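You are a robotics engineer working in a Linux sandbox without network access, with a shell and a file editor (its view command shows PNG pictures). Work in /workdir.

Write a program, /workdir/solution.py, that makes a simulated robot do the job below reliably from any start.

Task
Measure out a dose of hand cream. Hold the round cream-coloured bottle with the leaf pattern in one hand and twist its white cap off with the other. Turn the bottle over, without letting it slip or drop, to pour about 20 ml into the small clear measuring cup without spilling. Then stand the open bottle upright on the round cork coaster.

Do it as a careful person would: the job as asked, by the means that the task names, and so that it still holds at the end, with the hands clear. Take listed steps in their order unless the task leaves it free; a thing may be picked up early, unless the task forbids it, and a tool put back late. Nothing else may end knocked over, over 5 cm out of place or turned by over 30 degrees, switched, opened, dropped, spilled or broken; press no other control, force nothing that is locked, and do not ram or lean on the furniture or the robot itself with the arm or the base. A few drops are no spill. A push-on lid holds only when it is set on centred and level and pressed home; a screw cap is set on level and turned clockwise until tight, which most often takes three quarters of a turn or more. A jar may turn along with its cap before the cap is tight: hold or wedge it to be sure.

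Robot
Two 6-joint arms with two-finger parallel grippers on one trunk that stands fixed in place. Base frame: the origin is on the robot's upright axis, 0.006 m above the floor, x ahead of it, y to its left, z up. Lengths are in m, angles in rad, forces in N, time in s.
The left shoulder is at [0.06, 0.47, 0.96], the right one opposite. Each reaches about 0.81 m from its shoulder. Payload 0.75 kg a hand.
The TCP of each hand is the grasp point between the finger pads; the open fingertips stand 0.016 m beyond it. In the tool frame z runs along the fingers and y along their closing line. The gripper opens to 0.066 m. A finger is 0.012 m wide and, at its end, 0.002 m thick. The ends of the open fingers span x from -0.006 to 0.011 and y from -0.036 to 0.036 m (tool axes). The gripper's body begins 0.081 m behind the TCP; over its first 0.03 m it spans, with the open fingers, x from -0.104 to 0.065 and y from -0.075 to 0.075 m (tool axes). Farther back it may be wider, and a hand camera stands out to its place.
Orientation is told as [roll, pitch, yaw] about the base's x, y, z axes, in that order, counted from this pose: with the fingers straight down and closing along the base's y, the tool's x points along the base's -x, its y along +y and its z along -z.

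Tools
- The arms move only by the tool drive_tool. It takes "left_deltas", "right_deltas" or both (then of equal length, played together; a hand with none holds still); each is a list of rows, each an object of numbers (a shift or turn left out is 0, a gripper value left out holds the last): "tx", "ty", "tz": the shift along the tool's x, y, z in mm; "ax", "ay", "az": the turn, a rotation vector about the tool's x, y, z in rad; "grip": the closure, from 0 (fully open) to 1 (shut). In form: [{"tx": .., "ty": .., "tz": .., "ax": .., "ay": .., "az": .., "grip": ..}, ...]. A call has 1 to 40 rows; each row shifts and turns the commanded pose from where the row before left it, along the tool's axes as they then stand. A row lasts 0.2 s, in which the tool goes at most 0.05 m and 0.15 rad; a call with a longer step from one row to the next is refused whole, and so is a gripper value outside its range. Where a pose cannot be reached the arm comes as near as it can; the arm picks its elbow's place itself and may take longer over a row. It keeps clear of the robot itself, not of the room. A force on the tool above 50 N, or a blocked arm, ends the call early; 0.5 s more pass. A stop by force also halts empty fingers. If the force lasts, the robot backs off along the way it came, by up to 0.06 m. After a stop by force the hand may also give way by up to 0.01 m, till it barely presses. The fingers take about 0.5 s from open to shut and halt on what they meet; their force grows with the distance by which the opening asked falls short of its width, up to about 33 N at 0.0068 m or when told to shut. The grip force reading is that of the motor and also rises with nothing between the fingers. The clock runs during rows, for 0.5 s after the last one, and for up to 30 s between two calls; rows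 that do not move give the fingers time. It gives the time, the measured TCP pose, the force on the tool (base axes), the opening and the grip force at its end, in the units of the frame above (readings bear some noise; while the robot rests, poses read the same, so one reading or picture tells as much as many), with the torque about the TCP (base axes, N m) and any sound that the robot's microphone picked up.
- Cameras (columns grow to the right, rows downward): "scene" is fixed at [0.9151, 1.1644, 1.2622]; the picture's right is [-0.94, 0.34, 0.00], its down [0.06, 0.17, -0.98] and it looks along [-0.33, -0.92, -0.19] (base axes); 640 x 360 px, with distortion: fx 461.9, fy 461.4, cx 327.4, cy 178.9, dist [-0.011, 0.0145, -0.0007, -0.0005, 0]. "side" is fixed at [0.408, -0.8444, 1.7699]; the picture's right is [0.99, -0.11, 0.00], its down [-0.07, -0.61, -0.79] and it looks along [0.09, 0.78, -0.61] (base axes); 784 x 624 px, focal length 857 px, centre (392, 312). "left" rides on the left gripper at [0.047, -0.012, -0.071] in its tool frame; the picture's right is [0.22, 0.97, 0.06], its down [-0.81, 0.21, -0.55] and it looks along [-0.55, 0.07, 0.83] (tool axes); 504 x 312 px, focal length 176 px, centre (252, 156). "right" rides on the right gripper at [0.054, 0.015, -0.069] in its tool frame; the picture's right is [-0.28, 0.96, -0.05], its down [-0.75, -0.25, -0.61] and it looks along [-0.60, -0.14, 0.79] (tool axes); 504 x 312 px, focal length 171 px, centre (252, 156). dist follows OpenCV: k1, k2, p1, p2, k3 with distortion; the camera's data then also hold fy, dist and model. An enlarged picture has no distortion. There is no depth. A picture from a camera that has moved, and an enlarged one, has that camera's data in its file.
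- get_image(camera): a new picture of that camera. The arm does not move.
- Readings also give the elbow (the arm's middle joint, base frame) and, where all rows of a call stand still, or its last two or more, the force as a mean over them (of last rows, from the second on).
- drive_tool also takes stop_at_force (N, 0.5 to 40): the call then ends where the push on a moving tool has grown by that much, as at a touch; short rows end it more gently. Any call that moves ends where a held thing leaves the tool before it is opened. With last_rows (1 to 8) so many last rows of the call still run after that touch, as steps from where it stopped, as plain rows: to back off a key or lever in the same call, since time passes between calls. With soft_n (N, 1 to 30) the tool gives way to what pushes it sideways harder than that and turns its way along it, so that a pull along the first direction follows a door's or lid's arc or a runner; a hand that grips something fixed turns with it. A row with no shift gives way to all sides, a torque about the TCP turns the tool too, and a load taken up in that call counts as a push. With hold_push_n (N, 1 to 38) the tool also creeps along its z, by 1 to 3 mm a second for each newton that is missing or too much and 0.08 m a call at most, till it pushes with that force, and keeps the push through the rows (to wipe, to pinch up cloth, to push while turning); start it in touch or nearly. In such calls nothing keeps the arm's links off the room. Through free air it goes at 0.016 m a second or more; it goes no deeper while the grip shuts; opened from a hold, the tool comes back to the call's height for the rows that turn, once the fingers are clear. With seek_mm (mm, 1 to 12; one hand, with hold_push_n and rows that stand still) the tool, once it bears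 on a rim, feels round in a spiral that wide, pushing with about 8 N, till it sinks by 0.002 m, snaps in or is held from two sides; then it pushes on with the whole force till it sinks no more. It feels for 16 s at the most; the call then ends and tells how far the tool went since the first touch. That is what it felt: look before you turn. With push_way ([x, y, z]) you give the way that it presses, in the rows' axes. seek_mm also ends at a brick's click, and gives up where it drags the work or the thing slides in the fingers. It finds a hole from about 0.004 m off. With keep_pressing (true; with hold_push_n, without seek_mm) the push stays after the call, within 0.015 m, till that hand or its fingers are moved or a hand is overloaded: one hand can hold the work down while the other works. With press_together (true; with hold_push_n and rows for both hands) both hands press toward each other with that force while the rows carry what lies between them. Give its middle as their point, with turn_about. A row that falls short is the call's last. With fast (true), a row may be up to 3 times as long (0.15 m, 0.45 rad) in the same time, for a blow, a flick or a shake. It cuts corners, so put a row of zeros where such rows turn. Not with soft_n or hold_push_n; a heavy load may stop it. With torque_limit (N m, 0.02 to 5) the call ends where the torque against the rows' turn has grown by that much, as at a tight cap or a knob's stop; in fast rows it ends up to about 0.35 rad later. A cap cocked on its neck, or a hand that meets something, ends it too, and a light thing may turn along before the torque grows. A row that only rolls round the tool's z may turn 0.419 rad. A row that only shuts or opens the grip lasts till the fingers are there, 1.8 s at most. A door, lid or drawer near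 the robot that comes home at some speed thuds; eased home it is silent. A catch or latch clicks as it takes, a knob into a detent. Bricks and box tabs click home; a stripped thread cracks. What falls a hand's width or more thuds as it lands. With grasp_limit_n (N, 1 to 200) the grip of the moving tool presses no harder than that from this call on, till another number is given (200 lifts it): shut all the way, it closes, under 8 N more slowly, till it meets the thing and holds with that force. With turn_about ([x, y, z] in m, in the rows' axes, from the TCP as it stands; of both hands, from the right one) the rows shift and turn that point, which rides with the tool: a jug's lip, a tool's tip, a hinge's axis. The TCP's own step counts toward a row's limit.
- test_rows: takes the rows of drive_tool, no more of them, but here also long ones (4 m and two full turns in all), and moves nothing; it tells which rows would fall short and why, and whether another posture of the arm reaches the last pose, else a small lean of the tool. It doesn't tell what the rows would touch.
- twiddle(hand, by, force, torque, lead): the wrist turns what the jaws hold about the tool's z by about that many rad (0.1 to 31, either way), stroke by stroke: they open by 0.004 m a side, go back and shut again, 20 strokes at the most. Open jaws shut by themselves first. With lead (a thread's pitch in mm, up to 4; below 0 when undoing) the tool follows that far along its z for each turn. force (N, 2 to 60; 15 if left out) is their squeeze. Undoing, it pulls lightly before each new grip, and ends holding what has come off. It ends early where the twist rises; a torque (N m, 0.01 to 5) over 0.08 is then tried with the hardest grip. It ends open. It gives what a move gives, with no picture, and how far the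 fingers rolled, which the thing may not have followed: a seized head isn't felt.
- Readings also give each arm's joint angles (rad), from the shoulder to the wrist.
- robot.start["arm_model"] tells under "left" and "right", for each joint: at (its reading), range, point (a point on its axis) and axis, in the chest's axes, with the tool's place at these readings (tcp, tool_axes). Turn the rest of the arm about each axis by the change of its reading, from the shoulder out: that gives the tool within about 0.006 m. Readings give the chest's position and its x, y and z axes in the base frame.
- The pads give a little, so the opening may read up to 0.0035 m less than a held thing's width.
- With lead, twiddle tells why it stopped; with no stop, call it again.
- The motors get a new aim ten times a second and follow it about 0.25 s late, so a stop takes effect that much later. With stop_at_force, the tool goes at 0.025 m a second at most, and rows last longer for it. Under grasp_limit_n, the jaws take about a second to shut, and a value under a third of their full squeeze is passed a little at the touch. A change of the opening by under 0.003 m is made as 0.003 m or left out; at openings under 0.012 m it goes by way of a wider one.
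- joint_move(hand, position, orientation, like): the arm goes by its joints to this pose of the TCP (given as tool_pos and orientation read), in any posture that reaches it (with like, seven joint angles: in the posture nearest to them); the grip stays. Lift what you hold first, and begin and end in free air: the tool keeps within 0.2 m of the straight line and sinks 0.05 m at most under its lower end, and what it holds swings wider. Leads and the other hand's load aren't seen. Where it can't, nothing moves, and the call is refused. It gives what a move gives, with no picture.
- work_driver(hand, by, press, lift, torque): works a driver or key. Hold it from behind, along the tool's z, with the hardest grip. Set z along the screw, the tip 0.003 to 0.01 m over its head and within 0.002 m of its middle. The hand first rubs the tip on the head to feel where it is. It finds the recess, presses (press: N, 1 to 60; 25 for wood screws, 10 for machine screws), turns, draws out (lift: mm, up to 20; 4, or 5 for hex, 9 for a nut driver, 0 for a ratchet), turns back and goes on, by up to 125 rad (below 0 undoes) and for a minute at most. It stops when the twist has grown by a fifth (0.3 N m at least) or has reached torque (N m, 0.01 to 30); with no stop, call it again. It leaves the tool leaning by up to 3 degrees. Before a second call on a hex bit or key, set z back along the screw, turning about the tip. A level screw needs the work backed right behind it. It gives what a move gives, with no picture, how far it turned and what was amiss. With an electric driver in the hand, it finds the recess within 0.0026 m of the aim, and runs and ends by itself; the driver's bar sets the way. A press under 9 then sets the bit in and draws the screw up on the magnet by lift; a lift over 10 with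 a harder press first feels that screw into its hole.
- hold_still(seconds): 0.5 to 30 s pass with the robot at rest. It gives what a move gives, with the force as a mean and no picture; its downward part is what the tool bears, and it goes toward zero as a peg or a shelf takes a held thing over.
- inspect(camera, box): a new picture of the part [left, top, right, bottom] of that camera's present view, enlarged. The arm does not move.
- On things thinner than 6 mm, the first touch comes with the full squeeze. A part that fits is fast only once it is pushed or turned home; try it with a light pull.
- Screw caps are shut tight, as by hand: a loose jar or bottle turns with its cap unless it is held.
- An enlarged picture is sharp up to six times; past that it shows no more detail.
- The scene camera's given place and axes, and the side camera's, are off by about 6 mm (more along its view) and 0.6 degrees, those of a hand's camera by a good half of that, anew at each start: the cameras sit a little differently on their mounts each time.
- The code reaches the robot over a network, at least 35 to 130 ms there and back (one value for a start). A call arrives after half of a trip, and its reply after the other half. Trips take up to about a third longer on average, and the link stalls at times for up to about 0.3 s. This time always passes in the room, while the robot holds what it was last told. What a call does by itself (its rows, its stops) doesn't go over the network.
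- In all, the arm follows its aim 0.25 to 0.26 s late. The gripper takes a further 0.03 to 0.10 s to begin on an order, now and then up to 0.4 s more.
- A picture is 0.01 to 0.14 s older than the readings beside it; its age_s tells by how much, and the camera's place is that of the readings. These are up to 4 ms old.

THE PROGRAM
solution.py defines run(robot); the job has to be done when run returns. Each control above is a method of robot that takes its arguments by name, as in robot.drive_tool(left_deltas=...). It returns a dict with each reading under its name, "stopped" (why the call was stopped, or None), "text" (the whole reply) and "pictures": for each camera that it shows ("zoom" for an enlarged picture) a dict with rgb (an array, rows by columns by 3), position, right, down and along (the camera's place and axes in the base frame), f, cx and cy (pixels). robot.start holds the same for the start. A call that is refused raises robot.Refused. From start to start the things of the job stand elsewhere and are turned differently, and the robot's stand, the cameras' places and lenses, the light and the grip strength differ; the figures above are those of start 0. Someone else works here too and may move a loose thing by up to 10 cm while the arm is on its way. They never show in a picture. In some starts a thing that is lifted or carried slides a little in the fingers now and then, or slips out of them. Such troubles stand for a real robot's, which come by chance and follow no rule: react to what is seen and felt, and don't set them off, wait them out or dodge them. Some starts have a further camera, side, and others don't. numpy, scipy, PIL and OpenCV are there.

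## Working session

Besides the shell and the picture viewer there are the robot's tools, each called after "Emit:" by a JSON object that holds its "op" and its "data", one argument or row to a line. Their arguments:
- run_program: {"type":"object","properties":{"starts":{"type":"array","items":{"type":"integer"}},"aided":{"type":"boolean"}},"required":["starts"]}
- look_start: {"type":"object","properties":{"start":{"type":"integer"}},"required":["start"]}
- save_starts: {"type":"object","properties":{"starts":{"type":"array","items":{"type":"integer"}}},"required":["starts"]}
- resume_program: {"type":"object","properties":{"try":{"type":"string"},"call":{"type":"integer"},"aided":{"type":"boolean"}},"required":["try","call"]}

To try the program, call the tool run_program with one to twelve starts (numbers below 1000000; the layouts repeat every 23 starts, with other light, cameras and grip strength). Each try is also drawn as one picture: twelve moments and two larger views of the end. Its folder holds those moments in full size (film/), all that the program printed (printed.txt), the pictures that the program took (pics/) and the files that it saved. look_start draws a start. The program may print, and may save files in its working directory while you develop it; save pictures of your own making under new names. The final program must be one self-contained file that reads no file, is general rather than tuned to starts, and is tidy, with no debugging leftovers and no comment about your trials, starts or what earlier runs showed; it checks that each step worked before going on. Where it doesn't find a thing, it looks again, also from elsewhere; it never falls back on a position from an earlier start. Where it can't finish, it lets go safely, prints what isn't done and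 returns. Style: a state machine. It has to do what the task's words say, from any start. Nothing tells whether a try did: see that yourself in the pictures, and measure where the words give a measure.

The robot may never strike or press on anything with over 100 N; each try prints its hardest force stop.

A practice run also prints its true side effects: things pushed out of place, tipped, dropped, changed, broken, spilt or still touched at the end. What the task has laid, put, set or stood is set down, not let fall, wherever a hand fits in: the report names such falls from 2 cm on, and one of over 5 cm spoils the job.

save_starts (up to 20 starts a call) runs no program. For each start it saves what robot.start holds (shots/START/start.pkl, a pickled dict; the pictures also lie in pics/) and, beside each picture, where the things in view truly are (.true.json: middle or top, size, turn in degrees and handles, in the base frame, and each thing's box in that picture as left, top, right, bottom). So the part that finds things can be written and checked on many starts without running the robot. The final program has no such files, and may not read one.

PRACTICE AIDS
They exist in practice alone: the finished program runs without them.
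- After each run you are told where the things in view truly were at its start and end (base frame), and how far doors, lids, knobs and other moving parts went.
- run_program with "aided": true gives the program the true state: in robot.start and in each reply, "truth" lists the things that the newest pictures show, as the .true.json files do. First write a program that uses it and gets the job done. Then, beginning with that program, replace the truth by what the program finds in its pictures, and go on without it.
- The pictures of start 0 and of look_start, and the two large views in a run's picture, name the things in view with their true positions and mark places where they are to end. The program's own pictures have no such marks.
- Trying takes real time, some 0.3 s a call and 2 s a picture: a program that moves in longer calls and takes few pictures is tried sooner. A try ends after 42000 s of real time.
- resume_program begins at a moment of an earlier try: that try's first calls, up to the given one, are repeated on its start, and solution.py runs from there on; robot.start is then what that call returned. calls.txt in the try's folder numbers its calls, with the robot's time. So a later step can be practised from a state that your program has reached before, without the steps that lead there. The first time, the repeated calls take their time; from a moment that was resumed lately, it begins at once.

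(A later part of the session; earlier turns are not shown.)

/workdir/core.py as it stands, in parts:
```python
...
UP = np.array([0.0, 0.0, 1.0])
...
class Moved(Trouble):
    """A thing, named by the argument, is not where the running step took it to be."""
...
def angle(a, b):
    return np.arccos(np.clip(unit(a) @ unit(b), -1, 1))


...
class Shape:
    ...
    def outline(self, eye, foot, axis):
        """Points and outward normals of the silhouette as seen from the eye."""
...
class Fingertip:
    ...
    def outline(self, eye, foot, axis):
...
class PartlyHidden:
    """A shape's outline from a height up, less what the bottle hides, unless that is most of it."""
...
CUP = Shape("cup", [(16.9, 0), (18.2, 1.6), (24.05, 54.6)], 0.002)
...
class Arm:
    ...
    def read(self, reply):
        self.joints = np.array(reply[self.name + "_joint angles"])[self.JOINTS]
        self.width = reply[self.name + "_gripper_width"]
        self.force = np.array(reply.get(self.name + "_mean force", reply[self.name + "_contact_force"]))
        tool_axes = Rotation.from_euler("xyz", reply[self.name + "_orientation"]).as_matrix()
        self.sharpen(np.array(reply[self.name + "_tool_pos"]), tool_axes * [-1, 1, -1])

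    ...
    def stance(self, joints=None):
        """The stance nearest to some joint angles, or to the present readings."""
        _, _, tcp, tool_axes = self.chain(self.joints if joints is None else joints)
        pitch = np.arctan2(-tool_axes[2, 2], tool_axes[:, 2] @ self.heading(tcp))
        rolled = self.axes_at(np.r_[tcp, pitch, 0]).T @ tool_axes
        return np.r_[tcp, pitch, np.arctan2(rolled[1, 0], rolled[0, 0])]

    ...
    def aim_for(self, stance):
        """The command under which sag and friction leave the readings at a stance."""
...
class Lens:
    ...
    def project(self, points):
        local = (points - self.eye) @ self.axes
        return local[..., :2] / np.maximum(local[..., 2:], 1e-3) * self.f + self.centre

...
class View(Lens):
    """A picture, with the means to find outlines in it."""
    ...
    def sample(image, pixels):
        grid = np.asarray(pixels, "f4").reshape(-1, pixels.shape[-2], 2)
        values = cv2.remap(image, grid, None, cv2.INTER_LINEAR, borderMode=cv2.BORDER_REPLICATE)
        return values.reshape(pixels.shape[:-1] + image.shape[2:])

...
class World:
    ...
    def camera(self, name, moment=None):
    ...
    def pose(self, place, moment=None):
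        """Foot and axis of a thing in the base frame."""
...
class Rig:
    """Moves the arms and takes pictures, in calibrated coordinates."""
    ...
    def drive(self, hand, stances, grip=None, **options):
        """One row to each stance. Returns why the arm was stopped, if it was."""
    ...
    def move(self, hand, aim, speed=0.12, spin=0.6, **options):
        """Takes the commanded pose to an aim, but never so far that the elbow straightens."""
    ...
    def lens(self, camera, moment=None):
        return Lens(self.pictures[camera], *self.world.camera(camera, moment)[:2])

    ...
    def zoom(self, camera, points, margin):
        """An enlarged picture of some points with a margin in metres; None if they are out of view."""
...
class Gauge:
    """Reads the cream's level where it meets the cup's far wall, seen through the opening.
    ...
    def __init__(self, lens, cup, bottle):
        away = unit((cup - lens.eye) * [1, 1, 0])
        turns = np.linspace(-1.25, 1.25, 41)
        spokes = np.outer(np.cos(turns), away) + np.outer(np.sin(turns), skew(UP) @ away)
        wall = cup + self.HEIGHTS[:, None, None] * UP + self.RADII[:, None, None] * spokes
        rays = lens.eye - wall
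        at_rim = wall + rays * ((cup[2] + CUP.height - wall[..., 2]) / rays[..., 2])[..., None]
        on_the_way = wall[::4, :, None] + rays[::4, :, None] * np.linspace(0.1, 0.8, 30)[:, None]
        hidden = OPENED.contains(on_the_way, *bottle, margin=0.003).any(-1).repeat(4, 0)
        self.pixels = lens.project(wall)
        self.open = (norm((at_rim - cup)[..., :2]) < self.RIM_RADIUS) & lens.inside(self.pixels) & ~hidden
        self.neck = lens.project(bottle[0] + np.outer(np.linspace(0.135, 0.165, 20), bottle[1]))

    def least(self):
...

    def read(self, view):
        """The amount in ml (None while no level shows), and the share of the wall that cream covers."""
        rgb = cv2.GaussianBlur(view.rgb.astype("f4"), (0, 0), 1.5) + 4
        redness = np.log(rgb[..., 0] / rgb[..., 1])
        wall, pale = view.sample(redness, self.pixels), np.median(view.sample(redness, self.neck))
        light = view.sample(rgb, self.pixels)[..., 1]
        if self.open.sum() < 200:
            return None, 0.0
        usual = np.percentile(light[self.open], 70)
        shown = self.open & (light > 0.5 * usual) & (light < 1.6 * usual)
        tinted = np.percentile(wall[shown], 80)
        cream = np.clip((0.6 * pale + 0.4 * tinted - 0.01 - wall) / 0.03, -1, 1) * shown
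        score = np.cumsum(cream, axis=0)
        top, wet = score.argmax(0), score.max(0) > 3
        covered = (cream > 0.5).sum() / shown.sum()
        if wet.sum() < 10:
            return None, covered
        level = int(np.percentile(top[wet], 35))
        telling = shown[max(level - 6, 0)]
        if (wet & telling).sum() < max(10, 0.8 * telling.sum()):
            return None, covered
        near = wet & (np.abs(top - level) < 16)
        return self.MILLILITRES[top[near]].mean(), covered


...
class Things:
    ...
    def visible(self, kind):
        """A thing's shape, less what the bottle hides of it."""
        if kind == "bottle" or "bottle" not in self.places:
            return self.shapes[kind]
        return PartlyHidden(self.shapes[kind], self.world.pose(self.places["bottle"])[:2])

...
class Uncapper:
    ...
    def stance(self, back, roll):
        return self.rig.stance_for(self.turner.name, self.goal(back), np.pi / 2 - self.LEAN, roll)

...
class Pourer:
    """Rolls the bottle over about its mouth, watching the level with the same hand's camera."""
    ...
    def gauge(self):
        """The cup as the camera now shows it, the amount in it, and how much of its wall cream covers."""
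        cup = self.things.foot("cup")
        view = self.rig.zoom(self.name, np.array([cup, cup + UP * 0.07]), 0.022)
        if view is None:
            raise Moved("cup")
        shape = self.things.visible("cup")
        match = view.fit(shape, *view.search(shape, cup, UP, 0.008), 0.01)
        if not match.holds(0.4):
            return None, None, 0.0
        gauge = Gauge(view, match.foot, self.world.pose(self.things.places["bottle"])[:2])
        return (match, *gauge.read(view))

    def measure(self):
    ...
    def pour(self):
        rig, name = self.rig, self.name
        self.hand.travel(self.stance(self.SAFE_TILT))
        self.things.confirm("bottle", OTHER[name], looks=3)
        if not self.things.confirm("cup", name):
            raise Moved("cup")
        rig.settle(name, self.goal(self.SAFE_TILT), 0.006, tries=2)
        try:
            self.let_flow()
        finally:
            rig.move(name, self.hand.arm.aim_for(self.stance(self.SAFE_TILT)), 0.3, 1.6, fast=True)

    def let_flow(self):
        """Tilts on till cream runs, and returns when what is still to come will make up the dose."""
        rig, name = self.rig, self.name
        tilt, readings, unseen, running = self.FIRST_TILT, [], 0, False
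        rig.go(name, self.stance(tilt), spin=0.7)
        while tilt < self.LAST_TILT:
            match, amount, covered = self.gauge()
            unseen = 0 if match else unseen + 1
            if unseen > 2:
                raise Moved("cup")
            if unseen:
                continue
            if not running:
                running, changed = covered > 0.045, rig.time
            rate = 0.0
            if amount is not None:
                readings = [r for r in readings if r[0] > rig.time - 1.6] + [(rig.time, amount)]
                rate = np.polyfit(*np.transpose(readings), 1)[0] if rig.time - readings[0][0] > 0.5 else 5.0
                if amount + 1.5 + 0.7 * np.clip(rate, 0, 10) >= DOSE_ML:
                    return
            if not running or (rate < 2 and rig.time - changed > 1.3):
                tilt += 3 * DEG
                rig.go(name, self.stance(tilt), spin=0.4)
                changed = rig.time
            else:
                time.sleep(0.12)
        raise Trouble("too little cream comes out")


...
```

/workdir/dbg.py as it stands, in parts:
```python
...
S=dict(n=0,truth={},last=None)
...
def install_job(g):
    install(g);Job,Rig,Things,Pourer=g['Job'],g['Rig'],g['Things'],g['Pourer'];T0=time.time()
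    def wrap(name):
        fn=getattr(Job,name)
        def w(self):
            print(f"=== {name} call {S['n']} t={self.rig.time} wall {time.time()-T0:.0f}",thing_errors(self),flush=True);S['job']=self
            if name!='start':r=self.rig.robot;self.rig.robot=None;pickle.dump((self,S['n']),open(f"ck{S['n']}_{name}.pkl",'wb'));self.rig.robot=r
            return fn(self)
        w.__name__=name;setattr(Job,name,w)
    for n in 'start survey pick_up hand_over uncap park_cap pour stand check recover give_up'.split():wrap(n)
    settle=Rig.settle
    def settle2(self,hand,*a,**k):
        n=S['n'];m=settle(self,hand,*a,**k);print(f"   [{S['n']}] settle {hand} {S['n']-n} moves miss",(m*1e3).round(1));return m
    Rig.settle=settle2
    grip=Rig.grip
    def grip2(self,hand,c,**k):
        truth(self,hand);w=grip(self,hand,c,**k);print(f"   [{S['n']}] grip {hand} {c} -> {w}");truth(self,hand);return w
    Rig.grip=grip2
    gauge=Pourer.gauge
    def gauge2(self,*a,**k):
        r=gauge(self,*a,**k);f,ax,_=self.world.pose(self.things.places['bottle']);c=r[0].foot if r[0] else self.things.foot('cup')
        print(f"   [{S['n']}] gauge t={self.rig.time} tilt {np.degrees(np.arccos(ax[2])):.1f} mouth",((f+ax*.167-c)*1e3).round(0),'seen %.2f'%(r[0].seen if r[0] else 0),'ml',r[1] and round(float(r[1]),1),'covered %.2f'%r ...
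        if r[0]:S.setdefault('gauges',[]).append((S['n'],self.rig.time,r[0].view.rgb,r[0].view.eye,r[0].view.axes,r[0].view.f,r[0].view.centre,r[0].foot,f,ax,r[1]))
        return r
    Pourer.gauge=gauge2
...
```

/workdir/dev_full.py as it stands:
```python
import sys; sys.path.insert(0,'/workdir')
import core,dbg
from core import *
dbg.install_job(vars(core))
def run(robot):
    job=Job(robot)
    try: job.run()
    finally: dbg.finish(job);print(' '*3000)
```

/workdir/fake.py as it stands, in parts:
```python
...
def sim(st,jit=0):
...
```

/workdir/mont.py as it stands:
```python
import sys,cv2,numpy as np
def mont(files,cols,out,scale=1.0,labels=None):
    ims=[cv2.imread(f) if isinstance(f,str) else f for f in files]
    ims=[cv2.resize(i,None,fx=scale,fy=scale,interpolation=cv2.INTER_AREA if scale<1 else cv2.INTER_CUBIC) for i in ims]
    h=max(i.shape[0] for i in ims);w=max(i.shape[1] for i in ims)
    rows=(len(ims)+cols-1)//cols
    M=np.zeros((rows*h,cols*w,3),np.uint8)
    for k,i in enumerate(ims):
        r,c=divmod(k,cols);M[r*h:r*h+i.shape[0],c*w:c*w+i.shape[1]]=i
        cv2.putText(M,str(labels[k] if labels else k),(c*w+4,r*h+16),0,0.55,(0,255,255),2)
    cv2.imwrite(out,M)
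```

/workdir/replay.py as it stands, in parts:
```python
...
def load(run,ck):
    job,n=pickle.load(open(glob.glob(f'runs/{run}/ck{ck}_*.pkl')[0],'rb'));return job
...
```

```bash
cd /workdir; cat > ed.py <<'E'
def sub(f,a,b):
    s=open(f).read();assert s.count(a)==1,(f,a,s.count(a));open(f,'w').write(s.replace(a,b))
E
python3 - <<'E'
from ed import sub
sub('src/f_gauge.py','''        self.neck = lens.project(bottle[0] + np.outer(np.linspace(0.135, 0.165, 20), bottle[1]))
''','')
sub('src/f_gauge.py','def read(self, view):','def read(self, view, pale):')
sub('src/f_gauge.py','wall, pale = view.sample(redness, self.pixels), np.median(view.sample(redness, self.neck))','wall = view.sample(redness, self.pixels)')
sub('src/j_pour.py','''        cup = self.things.foot("cup")
        view = self.rig.zoom(self.name, np.array([cup, cup + UP * 0.07]), 0.022)
        if view is None:
            raise Moved("cup")
        shape = self.things.visible("cup")
''','''        cup, bottle = self.things.foot("cup"), self.world.pose(self.things.places["bottle"])[:2]
        shape = PartlyHidden(CUP, bottle, lowest=0.03)
        points = CUP.outline(self.rig.lens(self.name).eye, cup + 0.005 * UP, UP)[0]
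        view = self.rig.zoom(self.name, np.vstack([points[points[:, 2] > cup[2] + 0.03], cup + 0.1 * UP]), 0.005)
        if view is None:
            raise Moved("cup")
''')
sub('src/j_pour.py','''        gauge = Gauge(view, match.foot, self.world.pose(self.things.places["bottle"])[:2])
        return (match, *gauge.read(view))
''','''        return (match, *Gauge(view, match.foot, bottle).read(view, self.pale))

    @cached_property
    def pale(self):
        """The redness of the bottle's plain shoulder in this hand's camera."""
        view = self.rig.view(self.name)
        foot, axis, _ = self.world.pose(self.things.places["bottle"])
        shoulder = view.project(foot + np.outer(np.linspace(0.11, 0.15, 30), axis))
        return np.median(view.sample(view.tints, shoulder)[:, 0])
''')
sub('src/j_pour.py','''        try:
            self.let_flow()
        finally:
            rig.move(name, self.hand.arm.aim_for(self.stance(self.SAFE_TILT)), 0.3, 1.6, fast=True)
''','''        try:
            self.let_flow()
        finally:
            self.cut_off()

    def cut_off(self):
        """Rolls the bottle back briskly, and lets the last of the cream drop from its lip."""
        arm = self.hand.arm
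        tilt = angle(self.world.pose(self.things.places["bottle"])[1], UP)
        tilts = np.linspace(tilt, self.SAFE_TILT, int(abs(tilt - self.SAFE_TILT) / 0.33) + 2)
        lag = arm.aim - self.stance(tilt)
        way = [self.stance(tilt) + lag for tilt in tilts[1:]]
        self.rig.drive(self.name, way + way[-1:] * 3, fast=True)
''')
sub('src/j_pour.py','''            else:
                time.sleep(0.12)
''','')
sub('dbg.py','''        if r[0]:S.setdefault('gauges',[]).append((S['n'],self.rig.time,r[0].view.rgb,r[0].view.eye,r[0].view.axes,r[0].view.f,r[0].view.centre,r[0].foot,f,ax,r[1]))''','''        v=S['view'];S.setdefault('gauges',[]).append((S['n'],self.rig.time,v.rgb,v.eye,v.axes,v.f,v.centre,c,f,ax,r[1],self.pale,S['age']));pickle.dump(S['gauges'],open('gauges.pkl','wb')) if ax[2]>0 else 0''')
sub('dbg.py','''    gauge=Pourer.gauge
''','''    zoom=Rig.zoom
    def zoom2(self,*a):
        v=S['view']=zoom(self,*a);S['age']=v and S['last']['pictures']['zoom'].get('age_s');return v
    Rig.zoom=zoom2
    gauge=Pourer.gauge
''')
E
cat src/[a-k]_*.py > core.py; python3 - <<'E'
import fake
fake.sim(1);fake.sim(6)
E
cp dev_full.py solution.py
```

```text
The cup holds 20.0 ml.
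1 R8 cap[0.44 0.16] pour over[ 0.46 -0.04] L8 stand t170 n77 {}
The cup holds 20.0 ml.
6 L8 cap[ 0.44 -0.16] pour stand t149 n65 {}
```

Emit:
{"op": "run_program", "data": {
  "starts": [2,6,9,13,11,18],
  "aided": true
}}

```text
start 2: the program ran to its end; ended at 179 s after 165 calls; force stops 0; side effects: none; picture: runs/018_start2/film.png
truly, at the start (base frame, m): hand cream bottle middle [0.463, -0.482, 0.963], turned 91.0 degrees; measuring cup middle [0.756, -0.508, 0.906], turned 55.0 degrees; cork coaster middle [0.558, -0.392, 0.881], turned -101.0 degrees; lid middle [0.463, -0.482, 1.042], turned 91.0 degrees; rechargeable lantern middle [0.484, 0.249, 0.994], turned -40.0 degrees; lantern switch middle [0.452, 0.211, 0.914], turned to -7.0 degrees (shut -7.0, open 7.0)
truly, at the end (base frame, m): hand cream bottle middle [0.56, -0.392, 0.967], turned 103.0 degrees; measuring cup middle [0.756, -0.508, 0.906], turned 55.0 degrees; cork coaster middle [0.558, -0.392, 0.881], turned -101.0 degrees; rechargeable lantern middle [0.484, 0.249, 0.994], turned -40.0 degrees; lantern switch middle [0.452, 0.211, 0.914], turned to -7.0 degrees (shut -7.0, open 7.0)
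truly, parts that move: lantern switch turns from -7 (shut) to 7 (open) degrees: -7 at the start, -7 to -7 on the way, -7 at the end; second sideboard drawer slides from 0 (shut) to 288 (open) mm: 0 at the start, 0 to 0 on the way, 0 at the end; third sideboard drawer slides from 0 (shut) to 288 (open) mm: 0 at the start, 0 to 0 on the way, 0 at the end; first sideboard drawer slides from 0 (shut) to 288 (open) mm: 0 at the start, 0 to 0 on the way, 0 at the end

start 6: the program ran to its end; ended at 173 s after 167 calls; force stops 0; side effects: none; picture: runs/018_start6/film.png
truly, at the start (base frame, m): hand cream bottle middle [0.687, 0.153, 0.96], turned 66.0 degrees; measuring cup middle [0.526, 0.136, 0.904], turned 0.0 degrees; cork coaster middle [0.679, 0.286, 0.879], turned -49.0 degrees; table lamp switch middle [0.647, -0.527, 0.969], slid to -0.0 (shut 0.0, open 0.002); lid middle [0.687, 0.153, 1.04], turned 66.0 degrees
truly, at the end (base frame, m): hand cream bottle middle [0.68, 0.287, 0.965], turned 75.0 degrees; measuring cup middle [0.526, 0.136, 0.904], turned 0.0 degrees; cork coaster middle [0.68, 0.286, 0.879], turned -49.0 degrees; lid middle [0.456, -0.163, 0.884], turned -170.0 degrees
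truly, parts that move: table lamp switch slides from 0 (shut) to 2 (open) mm: -0 at the start, -0 to -0 on the way, -0 at the end; second sideboard drawer slides from 0 (shut) to 288 (open) mm: 0 at the start, 0 to 0 on the way, 0 at the end; third sideboard drawer slides from 0 (shut) to 288 (open) mm: 0 at the start, 0 to 0 on the way, 0 at the end; radio volume knob turns from 0 (shut) to 270 (open) degrees: 0 at the start, 0 to 0 on the way, 0 at the end; radio tuning knob turns from 0 (shut) to 270 (open) degrees: 0 at the start, 0 to 0 on the way, 0 at the end; fourth sideboard drawer slides from 0 (shut) to 288 (open) mm: -0 at the start, -0 to -0 on the way, -0 at the end

start 9: the program ran to its end; ended at 165 s after 184 calls; force stops 0; side effects: none; picture: runs/018_start9/film.png
truly, at the start (base frame, m): hand cream bottle middle [0.488, 0.114, 0.96], turned 118.0 degrees; measuring cup middle [0.572, -0.043, 0.904], turned 96.0 degrees; cork coaster middle [0.685, 0.077, 0.879], turned -97.0 degrees; lid middle [0.488, 0.114, 1.04], turned 118.0 degrees; lantern switch middle [0.479, 0.644, 0.912], turned to -7.0 degrees (shut -7.0, open 7.0); rechargeable lantern middle [0.518, 0.615, 0.991], turned -126.0 degrees
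truly, at the end (base frame, m): hand cream bottle middle [0.675, 0.073, 0.965], turned 125.0 degrees; measuring cup middle [0.572, -0.043, 0.904], turned 96.0 degrees; cork coaster middle [0.685, 0.077, 0.879], turned -97.0 degrees; lid middle [0.475, -0.263, 0.884], turned -118.0 degrees
truly, parts that move: lantern switch turns from -7 (shut) to 7 (open) degrees: -7 at the start, -7 to -7 on the way, -7 at the end; second sideboard drawer slides from 0 (shut) to 288 (open) mm: 0 at the start, 0 to 0 on the way, 0 at the end; third sideboard drawer slides from 0 (shut) to 288 (open) mm: 0 at the start, 0 to 0 on the way, 0 at the end; radio volume knob turns from 0 (shut) to 270 (open) degrees: 0 at the start, 0 to 0 on the way, 0 at the end; radio tuning knob turns from 0 (shut) to 270 (open) degrees: 0 at the start, 0 to 0 on the way, 0 at the end

start 13: the program ran to its end; ended at 186 s after 182 calls; force stops 0; side effects: none; picture: runs/018_start13/film.png
truly, at the start (base frame, m): hand cream bottle middle [0.631, -0.007, 0.966], turned -112.0 degrees; measuring cup middle [0.567, -0.21, 0.909], turned -36.0 degrees; cork coaster middle [0.718, 0.139, 0.884], turned 89.0 degrees; lid middle [0.631, -0.007, 1.045], turned -112.0 degrees
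truly, at the end (base frame, m): hand cream bottle middle [0.721, 0.14, 0.97], turned -94.0 degrees; measuring cup middle [0.567, -0.21, 0.909], turned -36.0 degrees; cork coaster middle [0.721, 0.141, 0.884], turned 89.0 degrees; lid middle [0.44, 0.16, 0.89], turned 80.0 degrees
truly, parts that move: second sideboard drawer slides from 0 (shut) to 288 (open) mm: 0 at the start, 0 to 0 on the way, 0 at the end; third sideboard drawer slides from 0 (shut) to 288 (open) mm: 0 at the start, 0 to 0 on the way, 0 at the end; radio volume knob turns from 0 (shut) to 270 (open) degrees: 0 at the start, 0 to 0 on the way, 0 at the end; lantern switch turns from -7 (shut) to 7 (open) degrees: -7 at the start, -7 to -7 on the way, -7 at the end; first sideboard drawer slides from 0 (shut) to 288 (open) mm: 0 at the start, 0 to 0 on the way, 0 at the end

start 11: the program ran to its end; ended at 155 s after 150 calls; force stops 0; side effects: cream pump tipped; cream pump is still touched; cream pump/cap is still touched; picture: runs/018_start11/film.png
truly, at the start (base frame, m): hand cream bottle middle [0.636, -0.08, 0.972], turned -66.0 degrees; measuring cup middle [0.501, -0.127, 0.916], turned 151.0 degrees; cork coaster middle [0.701, 0.085, 0.891], turned -8.0 degrees; lid middle [0.636, -0.08, 1.052], turned -66.0 degrees
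truly, at the end (base frame, m): hand cream bottle middle [0.442, -0.15, 1.034], turned -58.0 degrees; measuring cup middle [0.501, -0.127, 0.916], turned 151.0 degrees; cork coaster middle [0.701, 0.085, 0.891], turned -8.0 degrees; lid middle [0.27, -0.254, 1.255], turned 100.0 degrees; second sideboard drawer middle [0.533, 0.032, 0.751], slid to 0.0 (shut 0.0, open 0.288); third sideboard drawer middle [0.507, -0.392, 0.751], slid to 0.0 (shut 0.0, open 0.288)
truly, parts that move: second sideboard drawer slides from 0 (shut) to 288 (open) mm: 0 at the start, 0 to 0 on the way, 0 at the end; third sideboard drawer slides from 0 (shut) to 288 (open) mm: 0 at the start, 0 to 0 on the way, 0 at the end

start 18: the program ran to its end; ended at 166 s after 171 calls; force stops 0; side effects: none; picture: runs/018_start18/film.png
truly, at the start (base frame, m): hand cream bottle middle [0.5, 0.299, 0.973], turned 134.0 degrees; measuring cup middle [0.722, 0.143, 0.916], turned 85.0 degrees; cork coaster middle [0.681, 0.333, 0.891], turned -63.0 degrees; lid middle [0.5, 0.299, 1.052], turned 134.0 degrees; table lamp switch middle [0.571, -0.445, 0.981], slid to -0.0 (shut 0.0, open 0.002); table lamp middle [0.65, -0.418, 1.099], turned -72.0 degrees
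truly, at the end (base frame, m): hand cream bottle middle [0.683, 0.332, 0.978], turned 143.0 degrees; measuring cup middle [0.722, 0.143, 0.916], turned 85.0 degrees; cork coaster middle [0.684, 0.333, 0.891], turned -63.0 degrees; lid middle [0.466, -0.157, 0.897], turned -105.0 degrees; table lamp switch middle [0.571, -0.445, 0.981], slid to -0.0 (shut 0.0, open 0.002)
truly, parts that move: table lamp switch slides from 0 (shut) to 2 (open) mm: -0 at the start, -0 to -0 on the way, -0 at the end; ceiling fan dial turns from 0 (shut) to 120 (open) degrees: -0 at the start, -0 to -0 on the way, -0 at the end; radio volume knob turns from 0 (shut) to 270 (open) degrees: 0 at the start, 0 to 0 on the way, 0 at the end; second sideboard drawer slides from 0 (shut) to 288 (open) mm: 0 at the start, 0 to 0 on the way, 0 at the end; third sideboard drawer slides from 0 (shut) to 288 (open) mm: 0 at the start, 0 to 0 on the way, 0 at the end; radio tuning knob turns from 0 (shut) to 270 (open) degrees: 0 at the start, 0 to 0 on the way, 0 at the end; fourth sideboard drawer slides from 0 (shut) to 288 (open) mm: -0 at the start, -0 to -0 on the way, -0 at the end
```

```bash
cd /workdir; for s in 2 6 9 13 18; do echo "=== $s"; grep -E "gauge|holds|^[a-z_]+:|STOP|TEXT|=== end" runs/018_start$s/printed.txt | cut -c1-110; done; grep -E "^[a-z_]+:|STOP|TEXT|===" runs/018_start11/printed.txt | cut -c1-110
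```

```text
=== 2
   [104] gauge t=138.7 tilt 48.4 mouth [ 23.  -4. 209.] seen 1.00 ml None covered 0.05 wall 614
   [113] gauge t=144.4 tilt 93.9 mouth [  2.  -2. 105.] seen 0.97 ml None covered 0.02 wall 762
   [115] gauge t=145.8 tilt 97.0 mouth [  1.  -1. 104.] seen 1.00 ml None covered 0.03 wall 799
   [117] gauge t=146.8 tilt 100.0 mouth [  1.  -1. 105.] seen 1.00 ml None covered 0.03 wall 805
   [119] gauge t=147.8 tilt 102.8 mouth [  1.  -0. 108.] seen 1.00 ml None covered 0.03 wall 830
   [121] gauge t=148.8 tilt 106.3 mouth [ -0.   0. 108.] seen 1.00 ml None covered 0.02 wall 877
   [123] gauge t=150.7 tilt 109.3 mouth [  1.  -2. 107.] seen 1.00 ml None covered 0.02 wall 910
   [125] gauge t=151.8 tilt 112.1 mouth [  0.  -0. 107.] seen 0.97 ml None covered 0.02 wall 927
   [127] gauge t=152.8 tilt 115.3 mouth [  0.   0. 108.] seen 1.00 ml None covered 0.10 wall 980
   [128] gauge t=152.8 tilt 115.3 mouth [  0.   0. 108.] seen 1.00 ml None covered 0.06 wall 993
   [129] gauge t=152.8 tilt 115.3 mouth [  0.   0. 108.] seen 1.00 ml None covered 0.09 wall 1004
   [130] gauge t=152.8 tilt 115.3 mouth [  0.   0. 108.] seen 1.00 ml None covered 0.20 wall 1015
   [131] gauge t=152.8 tilt 115.3 mouth [  0.   0. 108.] seen 1.00 ml None covered 0.09 wall 1027
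   [132] gauge t=152.8 tilt 115.3 mouth [  0.   0. 108.] seen 1.00 ml None covered 0.14 wall 1040
   [133] gauge t=152.8 tilt 115.3 mouth [  0.   0. 108.] seen 1.00 ml 2.0 covered 0.15 wall 1053
   [134] gauge t=152.8 tilt 115.3 mouth [  0.   0. 108.] seen 1.00 ml 4.8 covered 0.20 wall 1066
   [135] gauge t=152.8 tilt 115.3 mouth [  0.   0. 108.] seen 1.00 ml 6.6 covered 0.32 wall 1077
   [136] gauge t=152.8 tilt 115.3 mouth [  1.   0. 108.] seen 1.00 ml 7.7 covered 0.30 wall 1088
   [137] gauge t=152.8 tilt 115.3 mouth [  1.   0. 108.] seen 1.00 ml 9.3 covered 0.31 wall 1101
   [138] gauge t=152.8 tilt 115.3 mouth [  1.   0. 108.] seen 1.00 ml 11.0 covered 0.36 wall 1113
   [139] gauge t=152.8 tilt 115.3 mouth [  1.   0. 108.] seen 1.00 ml 11.6 covered 0.41 wall 1124
   [140] gauge t=152.8 tilt 115.3 mouth [  1.   0. 108.] seen 1.00 ml 12.9 covered 0.38 wall 1135
   [141] gauge t=152.8 tilt 115.3 mouth [  1.   0. 108.] seen 1.00 ml 14.0 covered 0.50 wall 1148
   [142] gauge t=152.8 tilt 115.3 mouth [  1.   0. 108.] seen 1.00 ml 15.0 covered 0.53 wall 1159
   [143] gauge t=152.8 tilt 115.3 mouth [  1.   0. 108.] seen 1.00 ml 15.6 covered 0.44 wall 1169
   [147] gauge t=159.4 tilt 48.6 mouth [ 22.  -5. 210.] seen 1.00 ml 21.7 covered 0.39 wall 1324
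The cup holds 21.7 ml.
=== end 165 178.0 bottle [ 0.564 -0.395  0.967] true-est [-4.  3. -0.] tilt 0/0 | cup [ 0.759 -0.51   0.906] t
=== 6
   [108] gauge t=131.7 tilt 44.3 mouth [ -5. -31. 193.] seen 1.00 ml None covered 0.00 wall 543
   [117] gauge t=136.9 tilt 94.2 mouth [  1.  -2. 110.] seen 1.00 ml None covered 0.00 wall 651
   [119] gauge t=138.3 tilt 96.9 mouth [  1.   1. 106.] seen 1.00 ml None covered 0.00 wall 707
   [121] gauge t=139.3 tilt 100.0 mouth [  1.   1. 106.] seen 1.00 ml None covered 0.00 wall 713
   [123] gauge t=140.3 tilt 103.0 mouth [  1.  -0. 106.] seen 1.00 ml None covered 0.00 wall 740
   [125] gauge t=141.3 tilt 105.8 mouth [  1.   0. 106.] seen 1.00 ml None covered 0.00 wall 799
   [127] gauge t=142.3 tilt 109.1 mouth [  1.   1. 106.] seen 0.98 ml None covered 0.00 wall 821
   [129] gauge t=143.5 tilt 111.6 mouth [  0.  -1. 106.] seen 1.00 ml None covered 0.00 wall 843
   [131] gauge t=144.5 tilt 114.8 mouth [  1.   0. 106.] seen 1.00 ml None covered 0.05 wall 904
   [132] gauge t=144.5 tilt 114.8 mouth [  1.   0. 106.] seen 0.97 ml None covered 0.04 wall 916
   [133] gauge t=144.5 tilt 114.8 mouth [  1.   0. 106.] seen 0.97 ml None covered 0.10 wall 929
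   [134] gauge t=144.5 tilt 114.8 mouth [  1.   0. 106.] seen 1.00 ml None covered 0.13 wall 940
   [135] gauge t=144.5 tilt 114.8 mouth [  1.   0. 106.] seen 1.00 ml 5.4 covered 0.11 wall 951
   [136] gauge t=144.5 tilt 114.8 mouth [  1.   0. 106.] seen 1.00 ml 8.1 covered 0.22 wall 961
   [137] gauge t=144.5 tilt 114.8 mouth [  1.   0. 106.] seen 1.00 ml 10.2 covered 0.25 wall 972
   [138] gauge t=144.5 tilt 114.8 mouth [  1.   0. 106.] seen 1.00 ml 11.4 covered 0.30 wall 983
   [139] gauge t=144.5 tilt 114.8 mouth [  1.   0. 106.] seen 1.00 ml 13.5 covered 0.36 wall 994
   [140] gauge t=144.5 tilt 114.8 mouth [  1.   0. 107.] seen 1.00 ml 14.7 covered 0.37 wall 1007
   [141] gauge t=144.5 tilt 114.8 mouth [  1.   0. 107.] seen 1.00 ml 15.7 covered 0.35 wall 1018
   [145] gauge t=149.9 tilt 45.1 mouth [ -4. -33. 191.] seen 1.00 ml 24.2 covered 0.11 wall 1256
The cup holds 24.2 ml.
=== end 167 172.4 bottle [0.68  0.29  0.968] true-est [-0. -3. -3.] tilt 0/0 | cup [0.527 0.138 0.907] true-es
=== 9
   [109] gauge t=121.6 tilt 48.9 mouth [ 13.  -9. 206.] seen 1.00 ml None covered 0.01 wall 485
   [118] gauge t=126.1 tilt 93.8 mouth [  2.   0. 104.] seen 1.00 ml None covered 0.01 wall 579
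   [120] gauge t=127.0 tilt 97.1 mouth [  1.   0. 104.] seen 1.00 ml None covered 0.00 wall 615
   [122] gauge t=127.8 tilt 100.1 mouth [ -1.  -1. 106.] seen 1.00 ml None covered 0.01 wall 634
   [124] gauge t=128.8 tilt 103.4 mouth [ -1.  -1. 105.] seen 1.00 ml None covered 0.01 wall 654
   [126] gauge t=129.7 tilt 105.6 mouth [  0.  -0. 107.] seen 1.00 ml None covered 0.00 wall 717
   [128] gauge t=130.7 tilt 109.3 mouth [  0.   1. 105.] seen 1.00 ml None covered 0.00 wall 738
   [130] gauge t=131.6 tilt 111.9 mouth [  0.  -1. 107.] seen 1.00 ml None covered 0.00 wall 761
   [132] gauge t=132.5 tilt 115.5 mouth [ -1.  -1. 106.] seen 1.00 ml None covered 0.21 wall 820
   [133] gauge t=132.5 tilt 115.5 mouth [ -1.  -1. 106.] seen 1.00 ml None covered 0.13 wall 828
   [134] gauge t=132.5 tilt 115.6 mouth [ -1.  -1. 106.] seen 1.00 ml None covered 0.07 wall 836
   [135] gauge t=132.5 tilt 115.6 mouth [ -1.  -1. 106.] seen 1.00 ml None covered 0.11 wall 843
   [136] gauge t=132.5 tilt 115.6 mouth [ -1.  -1. 106.] seen 1.00 ml None covered 0.12 wall 856
   [137] gauge t=132.5 tilt 115.6 mouth [ -1.  -1. 106.] seen 1.00 ml None covered 0.07 wall 863
   [138] gauge t=132.5 tilt 115.6 mouth [ -1.  -1. 106.] seen 1.00 ml None covered 0.08 wall 870
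   [139] gauge t=132.5 tilt 115.6 mouth [ -1.  -1. 106.] seen 1.00 ml None covered 0.20 wall 878
   [140] gauge t=132.5 tilt 115.6 mouth [ -1.  -1. 106.] seen 1.00 ml None covered 0.19 wall 886
   [141] gauge t=132.5 tilt 115.6 mouth [ -1.  -1. 106.] seen 1.00 ml None covered 0.25 wall 894
   [142] gauge t=132.5 tilt 115.6 mouth [ -1.  -1. 106.] seen 1.00 ml 6.2 covered 0.24 wall 919
   [143] gauge t=132.5 tilt 115.6 mouth [ -1.  -1. 106.] seen 1.00 ml 7.7 covered 0.31 wall 927
   [144] gauge t=132.5 tilt 115.6 mouth [ -1.  -1. 106.] seen 1.00 ml 7.9 covered 0.27 wall 935
   [145] gauge t=132.5 tilt 115.6 mouth [ -1.  -1. 106.] seen 1.00 ml 8.9 covered 0.33 wall 941
   [146] gauge t=132.5 tilt 115.6 mouth [ -1.  -1. 106.] seen 1.00 ml 10.2 covered 0.35 wall 948
   [147] gauge t=132.5 tilt 115.6 mouth [ -1.  -1. 106.] seen 1.00 ml 10.8 covered 0.34 wall 955
   [148] gauge t=132.5 tilt 115.6 mouth [ -1.  -1. 106.] seen 1.00 ml 12.0 covered 0.43 wall 962
   [149] gauge t=132.5 tilt 115.6 mouth [ -1.  -1. 106.] seen 1.00 ml 12.8 covered 0.39 wall 969
   [150] gauge t=132.5 tilt 115.6 mouth [ -1.  -1. 106.] seen 1.00 ml 13.0 covered 0.38 wall 976
   [151] gauge t=132.5 tilt 115.6 mouth [ -1.  -1. 106.] seen 1.00 ml 13.6 covered 0.38 wall 982
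   [152] gauge t=132.5 tilt 115.6 mouth [ -1.  -1. 106.] seen 1.00 ml 14.1 covered 0.46 wall 990
   [153] gauge t=132.5 tilt 115.6 mouth [ -1.  -1. 106.] seen 1.00 ml 15.3 covered 0.45 wall 999
   [157] gauge t=138.4 tilt 50.3 mouth [ 15. -12. 197.] seen 1.00 ml 22.9 covered 0.42 wall 1177
The cup holds 22.9 ml.
=== end 184 164.5 bottle [0.686 0.074 0.969] true-est [-11.  -1.  -4.] tilt 0/0 | cup [ 0.582 -0.042  0.908] t
=== 13
   [104] gauge t=118.3 tilt 49.3 mouth [ 11.   2. 207.] seen 0.99 ml None covered 0.04 wall 514
   [113] gauge t=122.8 tilt 94.2 mouth [  1.  -2. 105.] seen 0.97 ml None covered 0.03 wall 627
   [115] gauge t=124.1 tilt 97.5 mouth [  1.  -1. 109.] seen 0.97 ml None covered 0.03 wall 676
   [117] gauge t=124.9 tilt 99.9 mouth [  1.  -1. 108.] seen 1.00 ml None covered 0.03 wall 688
   [119] gauge t=125.9 tilt 103.4 mouth [  0.  -2. 108.] seen 1.00 ml None covered 0.02 wall 730
   [121] gauge t=126.8 tilt 105.9 mouth [  1.  -1. 108.] seen 0.98 ml None covered 0.02 wall 783
   [123] gauge t=127.7 tilt 108.8 mouth [  1.  -1. 107.] seen 1.00 ml None covered 0.02 wall 802
   [125] gauge t=128.5 tilt 112.2 mouth [  1.  -1. 107.] seen 1.00 ml None covered 0.01 wall 825
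   [127] gauge t=129.4 tilt 115.3 mouth [  0.  -2. 108.] seen 0.97 ml None covered 0.20 wall 883
   [128] gauge t=129.4 tilt 115.3 mouth [  0.  -2. 108.] seen 1.00 ml None covered 0.21 wall 891
   [129] gauge t=129.4 tilt 115.3 mouth [  0.  -2. 108.] seen 0.94 ml 3.6 covered 0.22 wall 898
   [130] gauge t=129.4 tilt 115.3 mouth [  0.  -2. 108.] seen 0.97 ml 5.8 covered 0.28 wall 905
   [131] gauge t=129.4 tilt 115.3 mouth [  0.  -2. 108.] seen 1.00 ml 8.9 covered 0.37 wall 912
   [132] gauge t=129.4 tilt 115.3 mouth [  1.  -2. 108.] seen 1.00 ml 10.5 covered 0.49 wall 918
   [133] gauge t=129.4 tilt 115.3 mouth [  1.  -2. 108.] seen 0.95 ml 11.9 covered 0.49 wall 925
   [134] gauge t=129.4 tilt 115.3 mouth [  0.  -2. 108.] seen 0.97 ml 12.5 covered 0.48 wall 932
   [135] gauge t=129.4 tilt 115.3 mouth [  1.  -2. 108.] seen 0.97 ml 13.8 covered 0.47 wall 939
   [136] gauge t=129.4 tilt 115.3 mouth [  0.  -2. 108.] seen 0.97 ml 14.3 covered 0.48 wall 945
   [137] gauge t=129.4 tilt 115.3 mouth [  0.  -2. 108.] seen 0.95 ml 15.4 covered 0.51 wall 952
   [141] gauge t=133.7 tilt 50.2 mouth [  8.   3. 202.] seen 0.99 ml 23.7 covered 0.39 wall 1127
The cup holds 23.7 ml.
=== end 182 185.2 bottle [0.721 0.14  0.969] true-est [-0. -0.  1.] tilt 0/0 | cup [ 0.568 -0.211  0.908] true
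=== 18
   [110] gauge t=128.9 tilt 48.3 mouth [  0.  -3. 204.] seen 1.00 ml None covered 0.00 wall 541
   [118] gauge t=133.2 tilt 94.2 mouth [  1.  -1. 110.] seen 1.00 ml None covered 0.00 wall 670
   [120] gauge t=134.5 tilt 97.1 mouth [ -0.  -2. 106.] seen 1.00 ml None covered 0.00 wall 741
   [122] gauge t=135.4 tilt 100.4 mouth [  1.  -0. 108.] seen 1.00 ml None covered 0.00 wall 755
   [124] gauge t=136.3 tilt 103.1 mouth [  1.  -1. 111.] seen 1.00 ml None covered 0.00 wall 777
   [126] gauge t=137.6 tilt 106.1 mouth [ -0.  -1. 107.] seen 1.00 ml None covered 0.00 wall 841
   [128] gauge t=138.4 tilt 109.4 mouth [ -1.  -0. 107.] seen 1.00 ml None covered 0.00 wall 857
   [130] gauge t=139.3 tilt 111.8 mouth [ -0.  -0. 108.] seen 1.00 ml None covered 0.00 wall 873
   [132] gauge t=140.2 tilt 115.8 mouth [  0.   0. 107.] seen 1.00 ml None covered 0.11 wall 928
   [133] gauge t=140.2 tilt 115.8 mouth [ -0.   0. 107.] seen 1.00 ml None covered 0.18 wall 937
   [134] gauge t=140.2 tilt 115.8 mouth [ -0.   0. 107.] seen 1.00 ml None covered 0.13 wall 944
   [135] gauge t=140.2 tilt 115.8 mouth [ -0.   0. 107.] seen 1.00 ml None covered 0.12 wall 952
   [136] gauge t=140.2 tilt 115.8 mouth [ -0.   0. 107.] seen 1.00 ml None covered 0.21 wall 960
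   [137] gauge t=140.2 tilt 115.8 mouth [ -0.   0. 107.] seen 0.97 ml None covered 0.26 wall 969
   [138] gauge t=140.2 tilt 115.8 mouth [ -0.   0. 107.] seen 1.00 ml 4.9 covered 0.26 wall 977
   [139] gauge t=140.2 tilt 115.8 mouth [ -0.   0. 107.] seen 1.00 ml 7.6 covered 0.32 wall 986
   [140] gauge t=140.2 tilt 115.8 mouth [ -0.   0. 107.] seen 0.97 ml 8.8 covered 0.37 wall 994
   [141] gauge t=140.2 tilt 115.8 mouth [ -0.   0. 107.] seen 0.97 ml 9.8 covered 0.34 wall 1002
   [142] gauge t=140.2 tilt 115.8 mouth [ -0.   0. 107.] seen 1.00 ml 11.2 covered 0.35 wall 1009
   [143] gauge t=140.2 tilt 115.8 mouth [ -0.   0. 107.] seen 0.97 ml 11.7 covered 0.34 wall 1018
   [144] gauge t=140.2 tilt 115.8 mouth [ -0.   0. 107.] seen 1.00 ml 12.7 covered 0.41 wall 1027
   [145] gauge t=140.2 tilt 115.8 mouth [ -0.   0. 107.] seen 1.00 ml 13.7 covered 0.51 wall 1035
   [146] gauge t=140.2 tilt 115.8 mouth [ -0.   0. 107.] seen 1.00 ml 15.5 covered 0.47 wall 1044
   [150] gauge t=145.4 tilt 48.1 mouth [  1.  -3. 203.] seen 1.00 ml 23.6 covered 0.39 wall 1209
The cup holds 23.6 ml.
=== end 171 165.6 bottle [0.68  0.331 0.979] true-est [ 3.  1. -1.] tilt 0/0 | cup [0.719 0.142 0.918] true-es
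=== start call 0 t=0.0 wall 0 
=== survey call 6 t=3.6 wall 12 
=== pick_up call 60 t=42.0 wall 136 bottle [ 0.637 -0.08   0.974] true-est [-1. -0. -2.] tilt 0/0 | cup [ 0.50
=== hand_over call 72 t=58.8 wall 179 bottle [ 0.64 -0.08  1.  ] true-est [-1. -1. -2.] tilt 1/1 | cup [ 0.502
=== pick_up call 83 t=77.1 wall 252 bottle [0.541 0.002 0.974] true-est [-3. -0. -2.] tilt 0/0 | cup [ 0.501 -
=== uncap call 93 t=91.0 wall 311 bottle [0.54  0.004 1.003] true-est [-1. -2. -2.] tilt 0/1 | cup [ 0.502 -0.
=== park_cap call 118 t=133.5 wall 476 bottle [ 0.464 -0.013  1.009] true-est [-0.  1. -1.] tilt 28/28 | cup [
park_cap: Trouble('there is no bare spot for the cap')
=== recover call 120 t=142.8 wall 602 bottle [ 0.444 -0.153  1.033] true-est [-3.  1. -1.] tilt 51/50 | cup [ 
=== park_cap call 124 t=142.8 wall 636 bottle [ 0.443 -0.153  1.033] true-est [-2.  1. -0.] tilt 51/51 | cup [
park_cap: Trouble('there is no bare spot for the cap')
=== recover call 125 t=145.2 wall 643 bottle [ 0.445 -0.153  1.044] true-est [-3.  1. -2.] tilt 50/50 | cup [ 
=== park_cap call 129 t=145.2 wall 651 bottle [ 0.445 -0.153  1.043] true-est [-3.  1. -1.] tilt 50/50 | cup [
park_cap: Trouble('there is no bare spot for the cap')
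=== recover call 130 t=147.2 wall 657 bottle [ 0.446 -0.15   1.031] true-est [-3.  0. -1.] tilt 51/50 | cup [ 
=== park_cap call 134 t=147.2 wall 666 bottle [ 0.446 -0.15   1.031] true-est [-2.  0. -1.] tilt 51/51 | cup [
park_cap: Trouble('there is no bare spot for the cap')
=== recover call 135 t=149.2 wall 671 bottle [ 0.446 -0.149  1.033] true-est [-2.  0. -2.] tilt 51/50 | cup [ 
=== park_cap call 139 t=149.2 wall 680 bottle [ 0.446 -0.15   1.034] true-est [-2.  0. -1.] tilt 51/50 | cup [
park_cap: Trouble('there is no bare spot for the cap')
=== recover call 140 t=151.0 wall 685 bottle [ 0.447 -0.15   1.037] true-est [-2.  1. -1.] tilt 50/50 | cup [ 
=== park_cap call 144 t=151.0 wall 694 bottle [ 0.447 -0.15   1.037] true-est [-2.  1. -1.] tilt 50/50 | cup [
park_cap: Trouble('there is no bare spot for the cap')
=== recover call 145 t=152.9 wall 699 bottle [ 0.444 -0.15   1.035] true-est [-2.  0. -1.] tilt 51/50 | cup [ 
=== park_cap call 149 t=152.9 wall 707 bottle [ 0.444 -0.151  1.035] true-est [-2.  1. -1.] tilt 51/50 | cup [
park_cap: Trouble('there is no bare spot for the cap')
=== give_up call 150 t=154.9 wall 712 bottle [ 0.445 -0.15   1.035] true-est [-3.  0. -1.] tilt 51/50 | cup [ 
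=== end 150 154.9 bottle [ 0.445 -0.15   1.035] true-est [-3.  0. -1.] tilt 51/50 | cup [ 0.502 -0.127  0.918]
```

```bash
cd /workdir; cat > gv.py <<'E'
import pickle,sys,glob,cv2,numpy as np,core
from core import *
from mont import mont
def views(d):
    for g in pickle.load(open(glob.glob('runs/'+d+'/gauges.pkl')[0],'rb')):
        n,t,rgb,eye,axes,f,c,cup,foot,ax,ml,pale,age=g[:13]
        yield n,View(dict(rgb=rgb,f=f,cx=c[0]+.5,cy=c[1]+.5),eye,axes),cup,(foot,ax),ml,pale,age
def draw(v,cup,b,ml):
    G=Gauge(v,cup,b);im=v.rgb[...,::-1].copy()
    for m,col in((ml,(0,255,0)),(20,(255,128,0))):
        if m:
            k=min(np.searchsorted(G.MILLILITRES,m),len(G.pixels)-1)
            for u,o in zip(G.pixels[k][::2],G.open[k][::2]):
                if o:cv2.circle(im,tuple(np.round(u*8).astype(int)),8,col,-1,cv2.LINE_AA,3)
    return im
if __name__=='__main__':
    ims=[];lab=[]
    for a in sys.argv[2:]:
        d,ix=a.split(':');V=list(views(d))
        for i in ix.split(','):
            n,v,cup,b,ml,pale,age=V[int(i)];ims.append(cv2.resize(draw(v,cup,b,ml),(420,260),interpolation=cv2.INTER_AREA));lab.append(f"{d[9:]} {n} {ml and round(ml,1)}")
    mont(ims,int(sys.argv[1]),'v/a.png',labels=lab)
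E
python3 gv.py 4 018_start2:7,8,-2,-1 018_start6:7,8,-2,-1 018_start9:7,8,-2,-1 018_start13:7,8,-2,-1 018_start18:7,8,-2,-1; for s in 2 6 9 13 18; do sed -n 126,158p runs/018_start$s/calls.txt | awk '{printf "%s:%s%s ",$1,$2,($4=="inspect"?"":"D")}'; echo; done
```

```text
126:152.8D 127:153.0 128:153.2 129:153.3 130:153.5 131:153.6 132:153.8 133:154.0 134:154.2 135:154.3 136:154.5 137:154.6 138:154.8 139:155.0 140:155.1 141:155.3 142:155.5 143:155.6 144:157.7D 145:159.4D 146:159.5 147:159.7 148:159.9 149:162.8D 150:163.0 151:163.2 152:163.4 153:163.6 154:165.4D 155:166.6D 156:167.8D 157:169.1D 158:170.3D 
126:142.3D 127:142.5 128:143.5D 129:143.6 130:144.5D 131:144.6 132:144.8 133:145.0 134:145.1 135:145.3 136:145.4 137:145.6 138:145.8 139:145.9 140:146.1 141:146.2 142:148.3D 143:149.9D 144:150.1 145:150.3 146:150.5 147:150.7 148:150.8 149:152.4D 150:155.8D 151:157.5D 152:157.6 153:157.8 154:158.1 155:158.3 156:159.2D 157:160.5D 158:161.8D 
126:129.8 127:130.7D 128:130.8 129:131.6D 130:131.7 131:132.5D 132:132.6 133:132.7 134:132.8 135:132.9 136:133.0 137:133.1 138:133.2 139:133.3 140:133.4 141:133.5 142:133.8 143:133.9 144:134.0 145:134.1 146:134.2 147:134.3 148:134.4 149:134.5 150:134.6 151:134.7 152:134.8 153:134.9 154:137.0D 155:138.4D 156:138.5 157:138.6 158:138.8 
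126:129.4D 127:129.5 128:129.6 129:129.7 130:129.8 131:129.9 132:130.0 133:130.1 134:130.2 135:130.3 136:130.4 137:130.5 138:132.5D 139:133.7D 140:133.7 141:133.9 142:136.8D 143:136.9 144:137.0 145:138.3D 146:139.5D 147:140.6D 148:141.8D 149:143.0D 150:145.2D 151:147.3D 152:152.1D 153:156.4D 154:156.5 155:158.8D 156:158.8 157:160.1D 158:160.2 
126:137.6 127:138.4D 128:138.5 129:139.3D 130:139.4 131:140.2D 132:140.3 133:140.4 134:140.5 135:140.6 136:140.7 137:140.8 138:140.9 139:141.0 140:141.1 141:141.2 142:141.3 143:141.4 144:141.5 145:141.6 146:141.7 147:143.7D 148:145.4D 149:145.5 150:145.6 151:145.8 152:146.6D 153:149.4D 154:151.0D 155:151.1 156:151.2 157:151.4 158:151.6 
```

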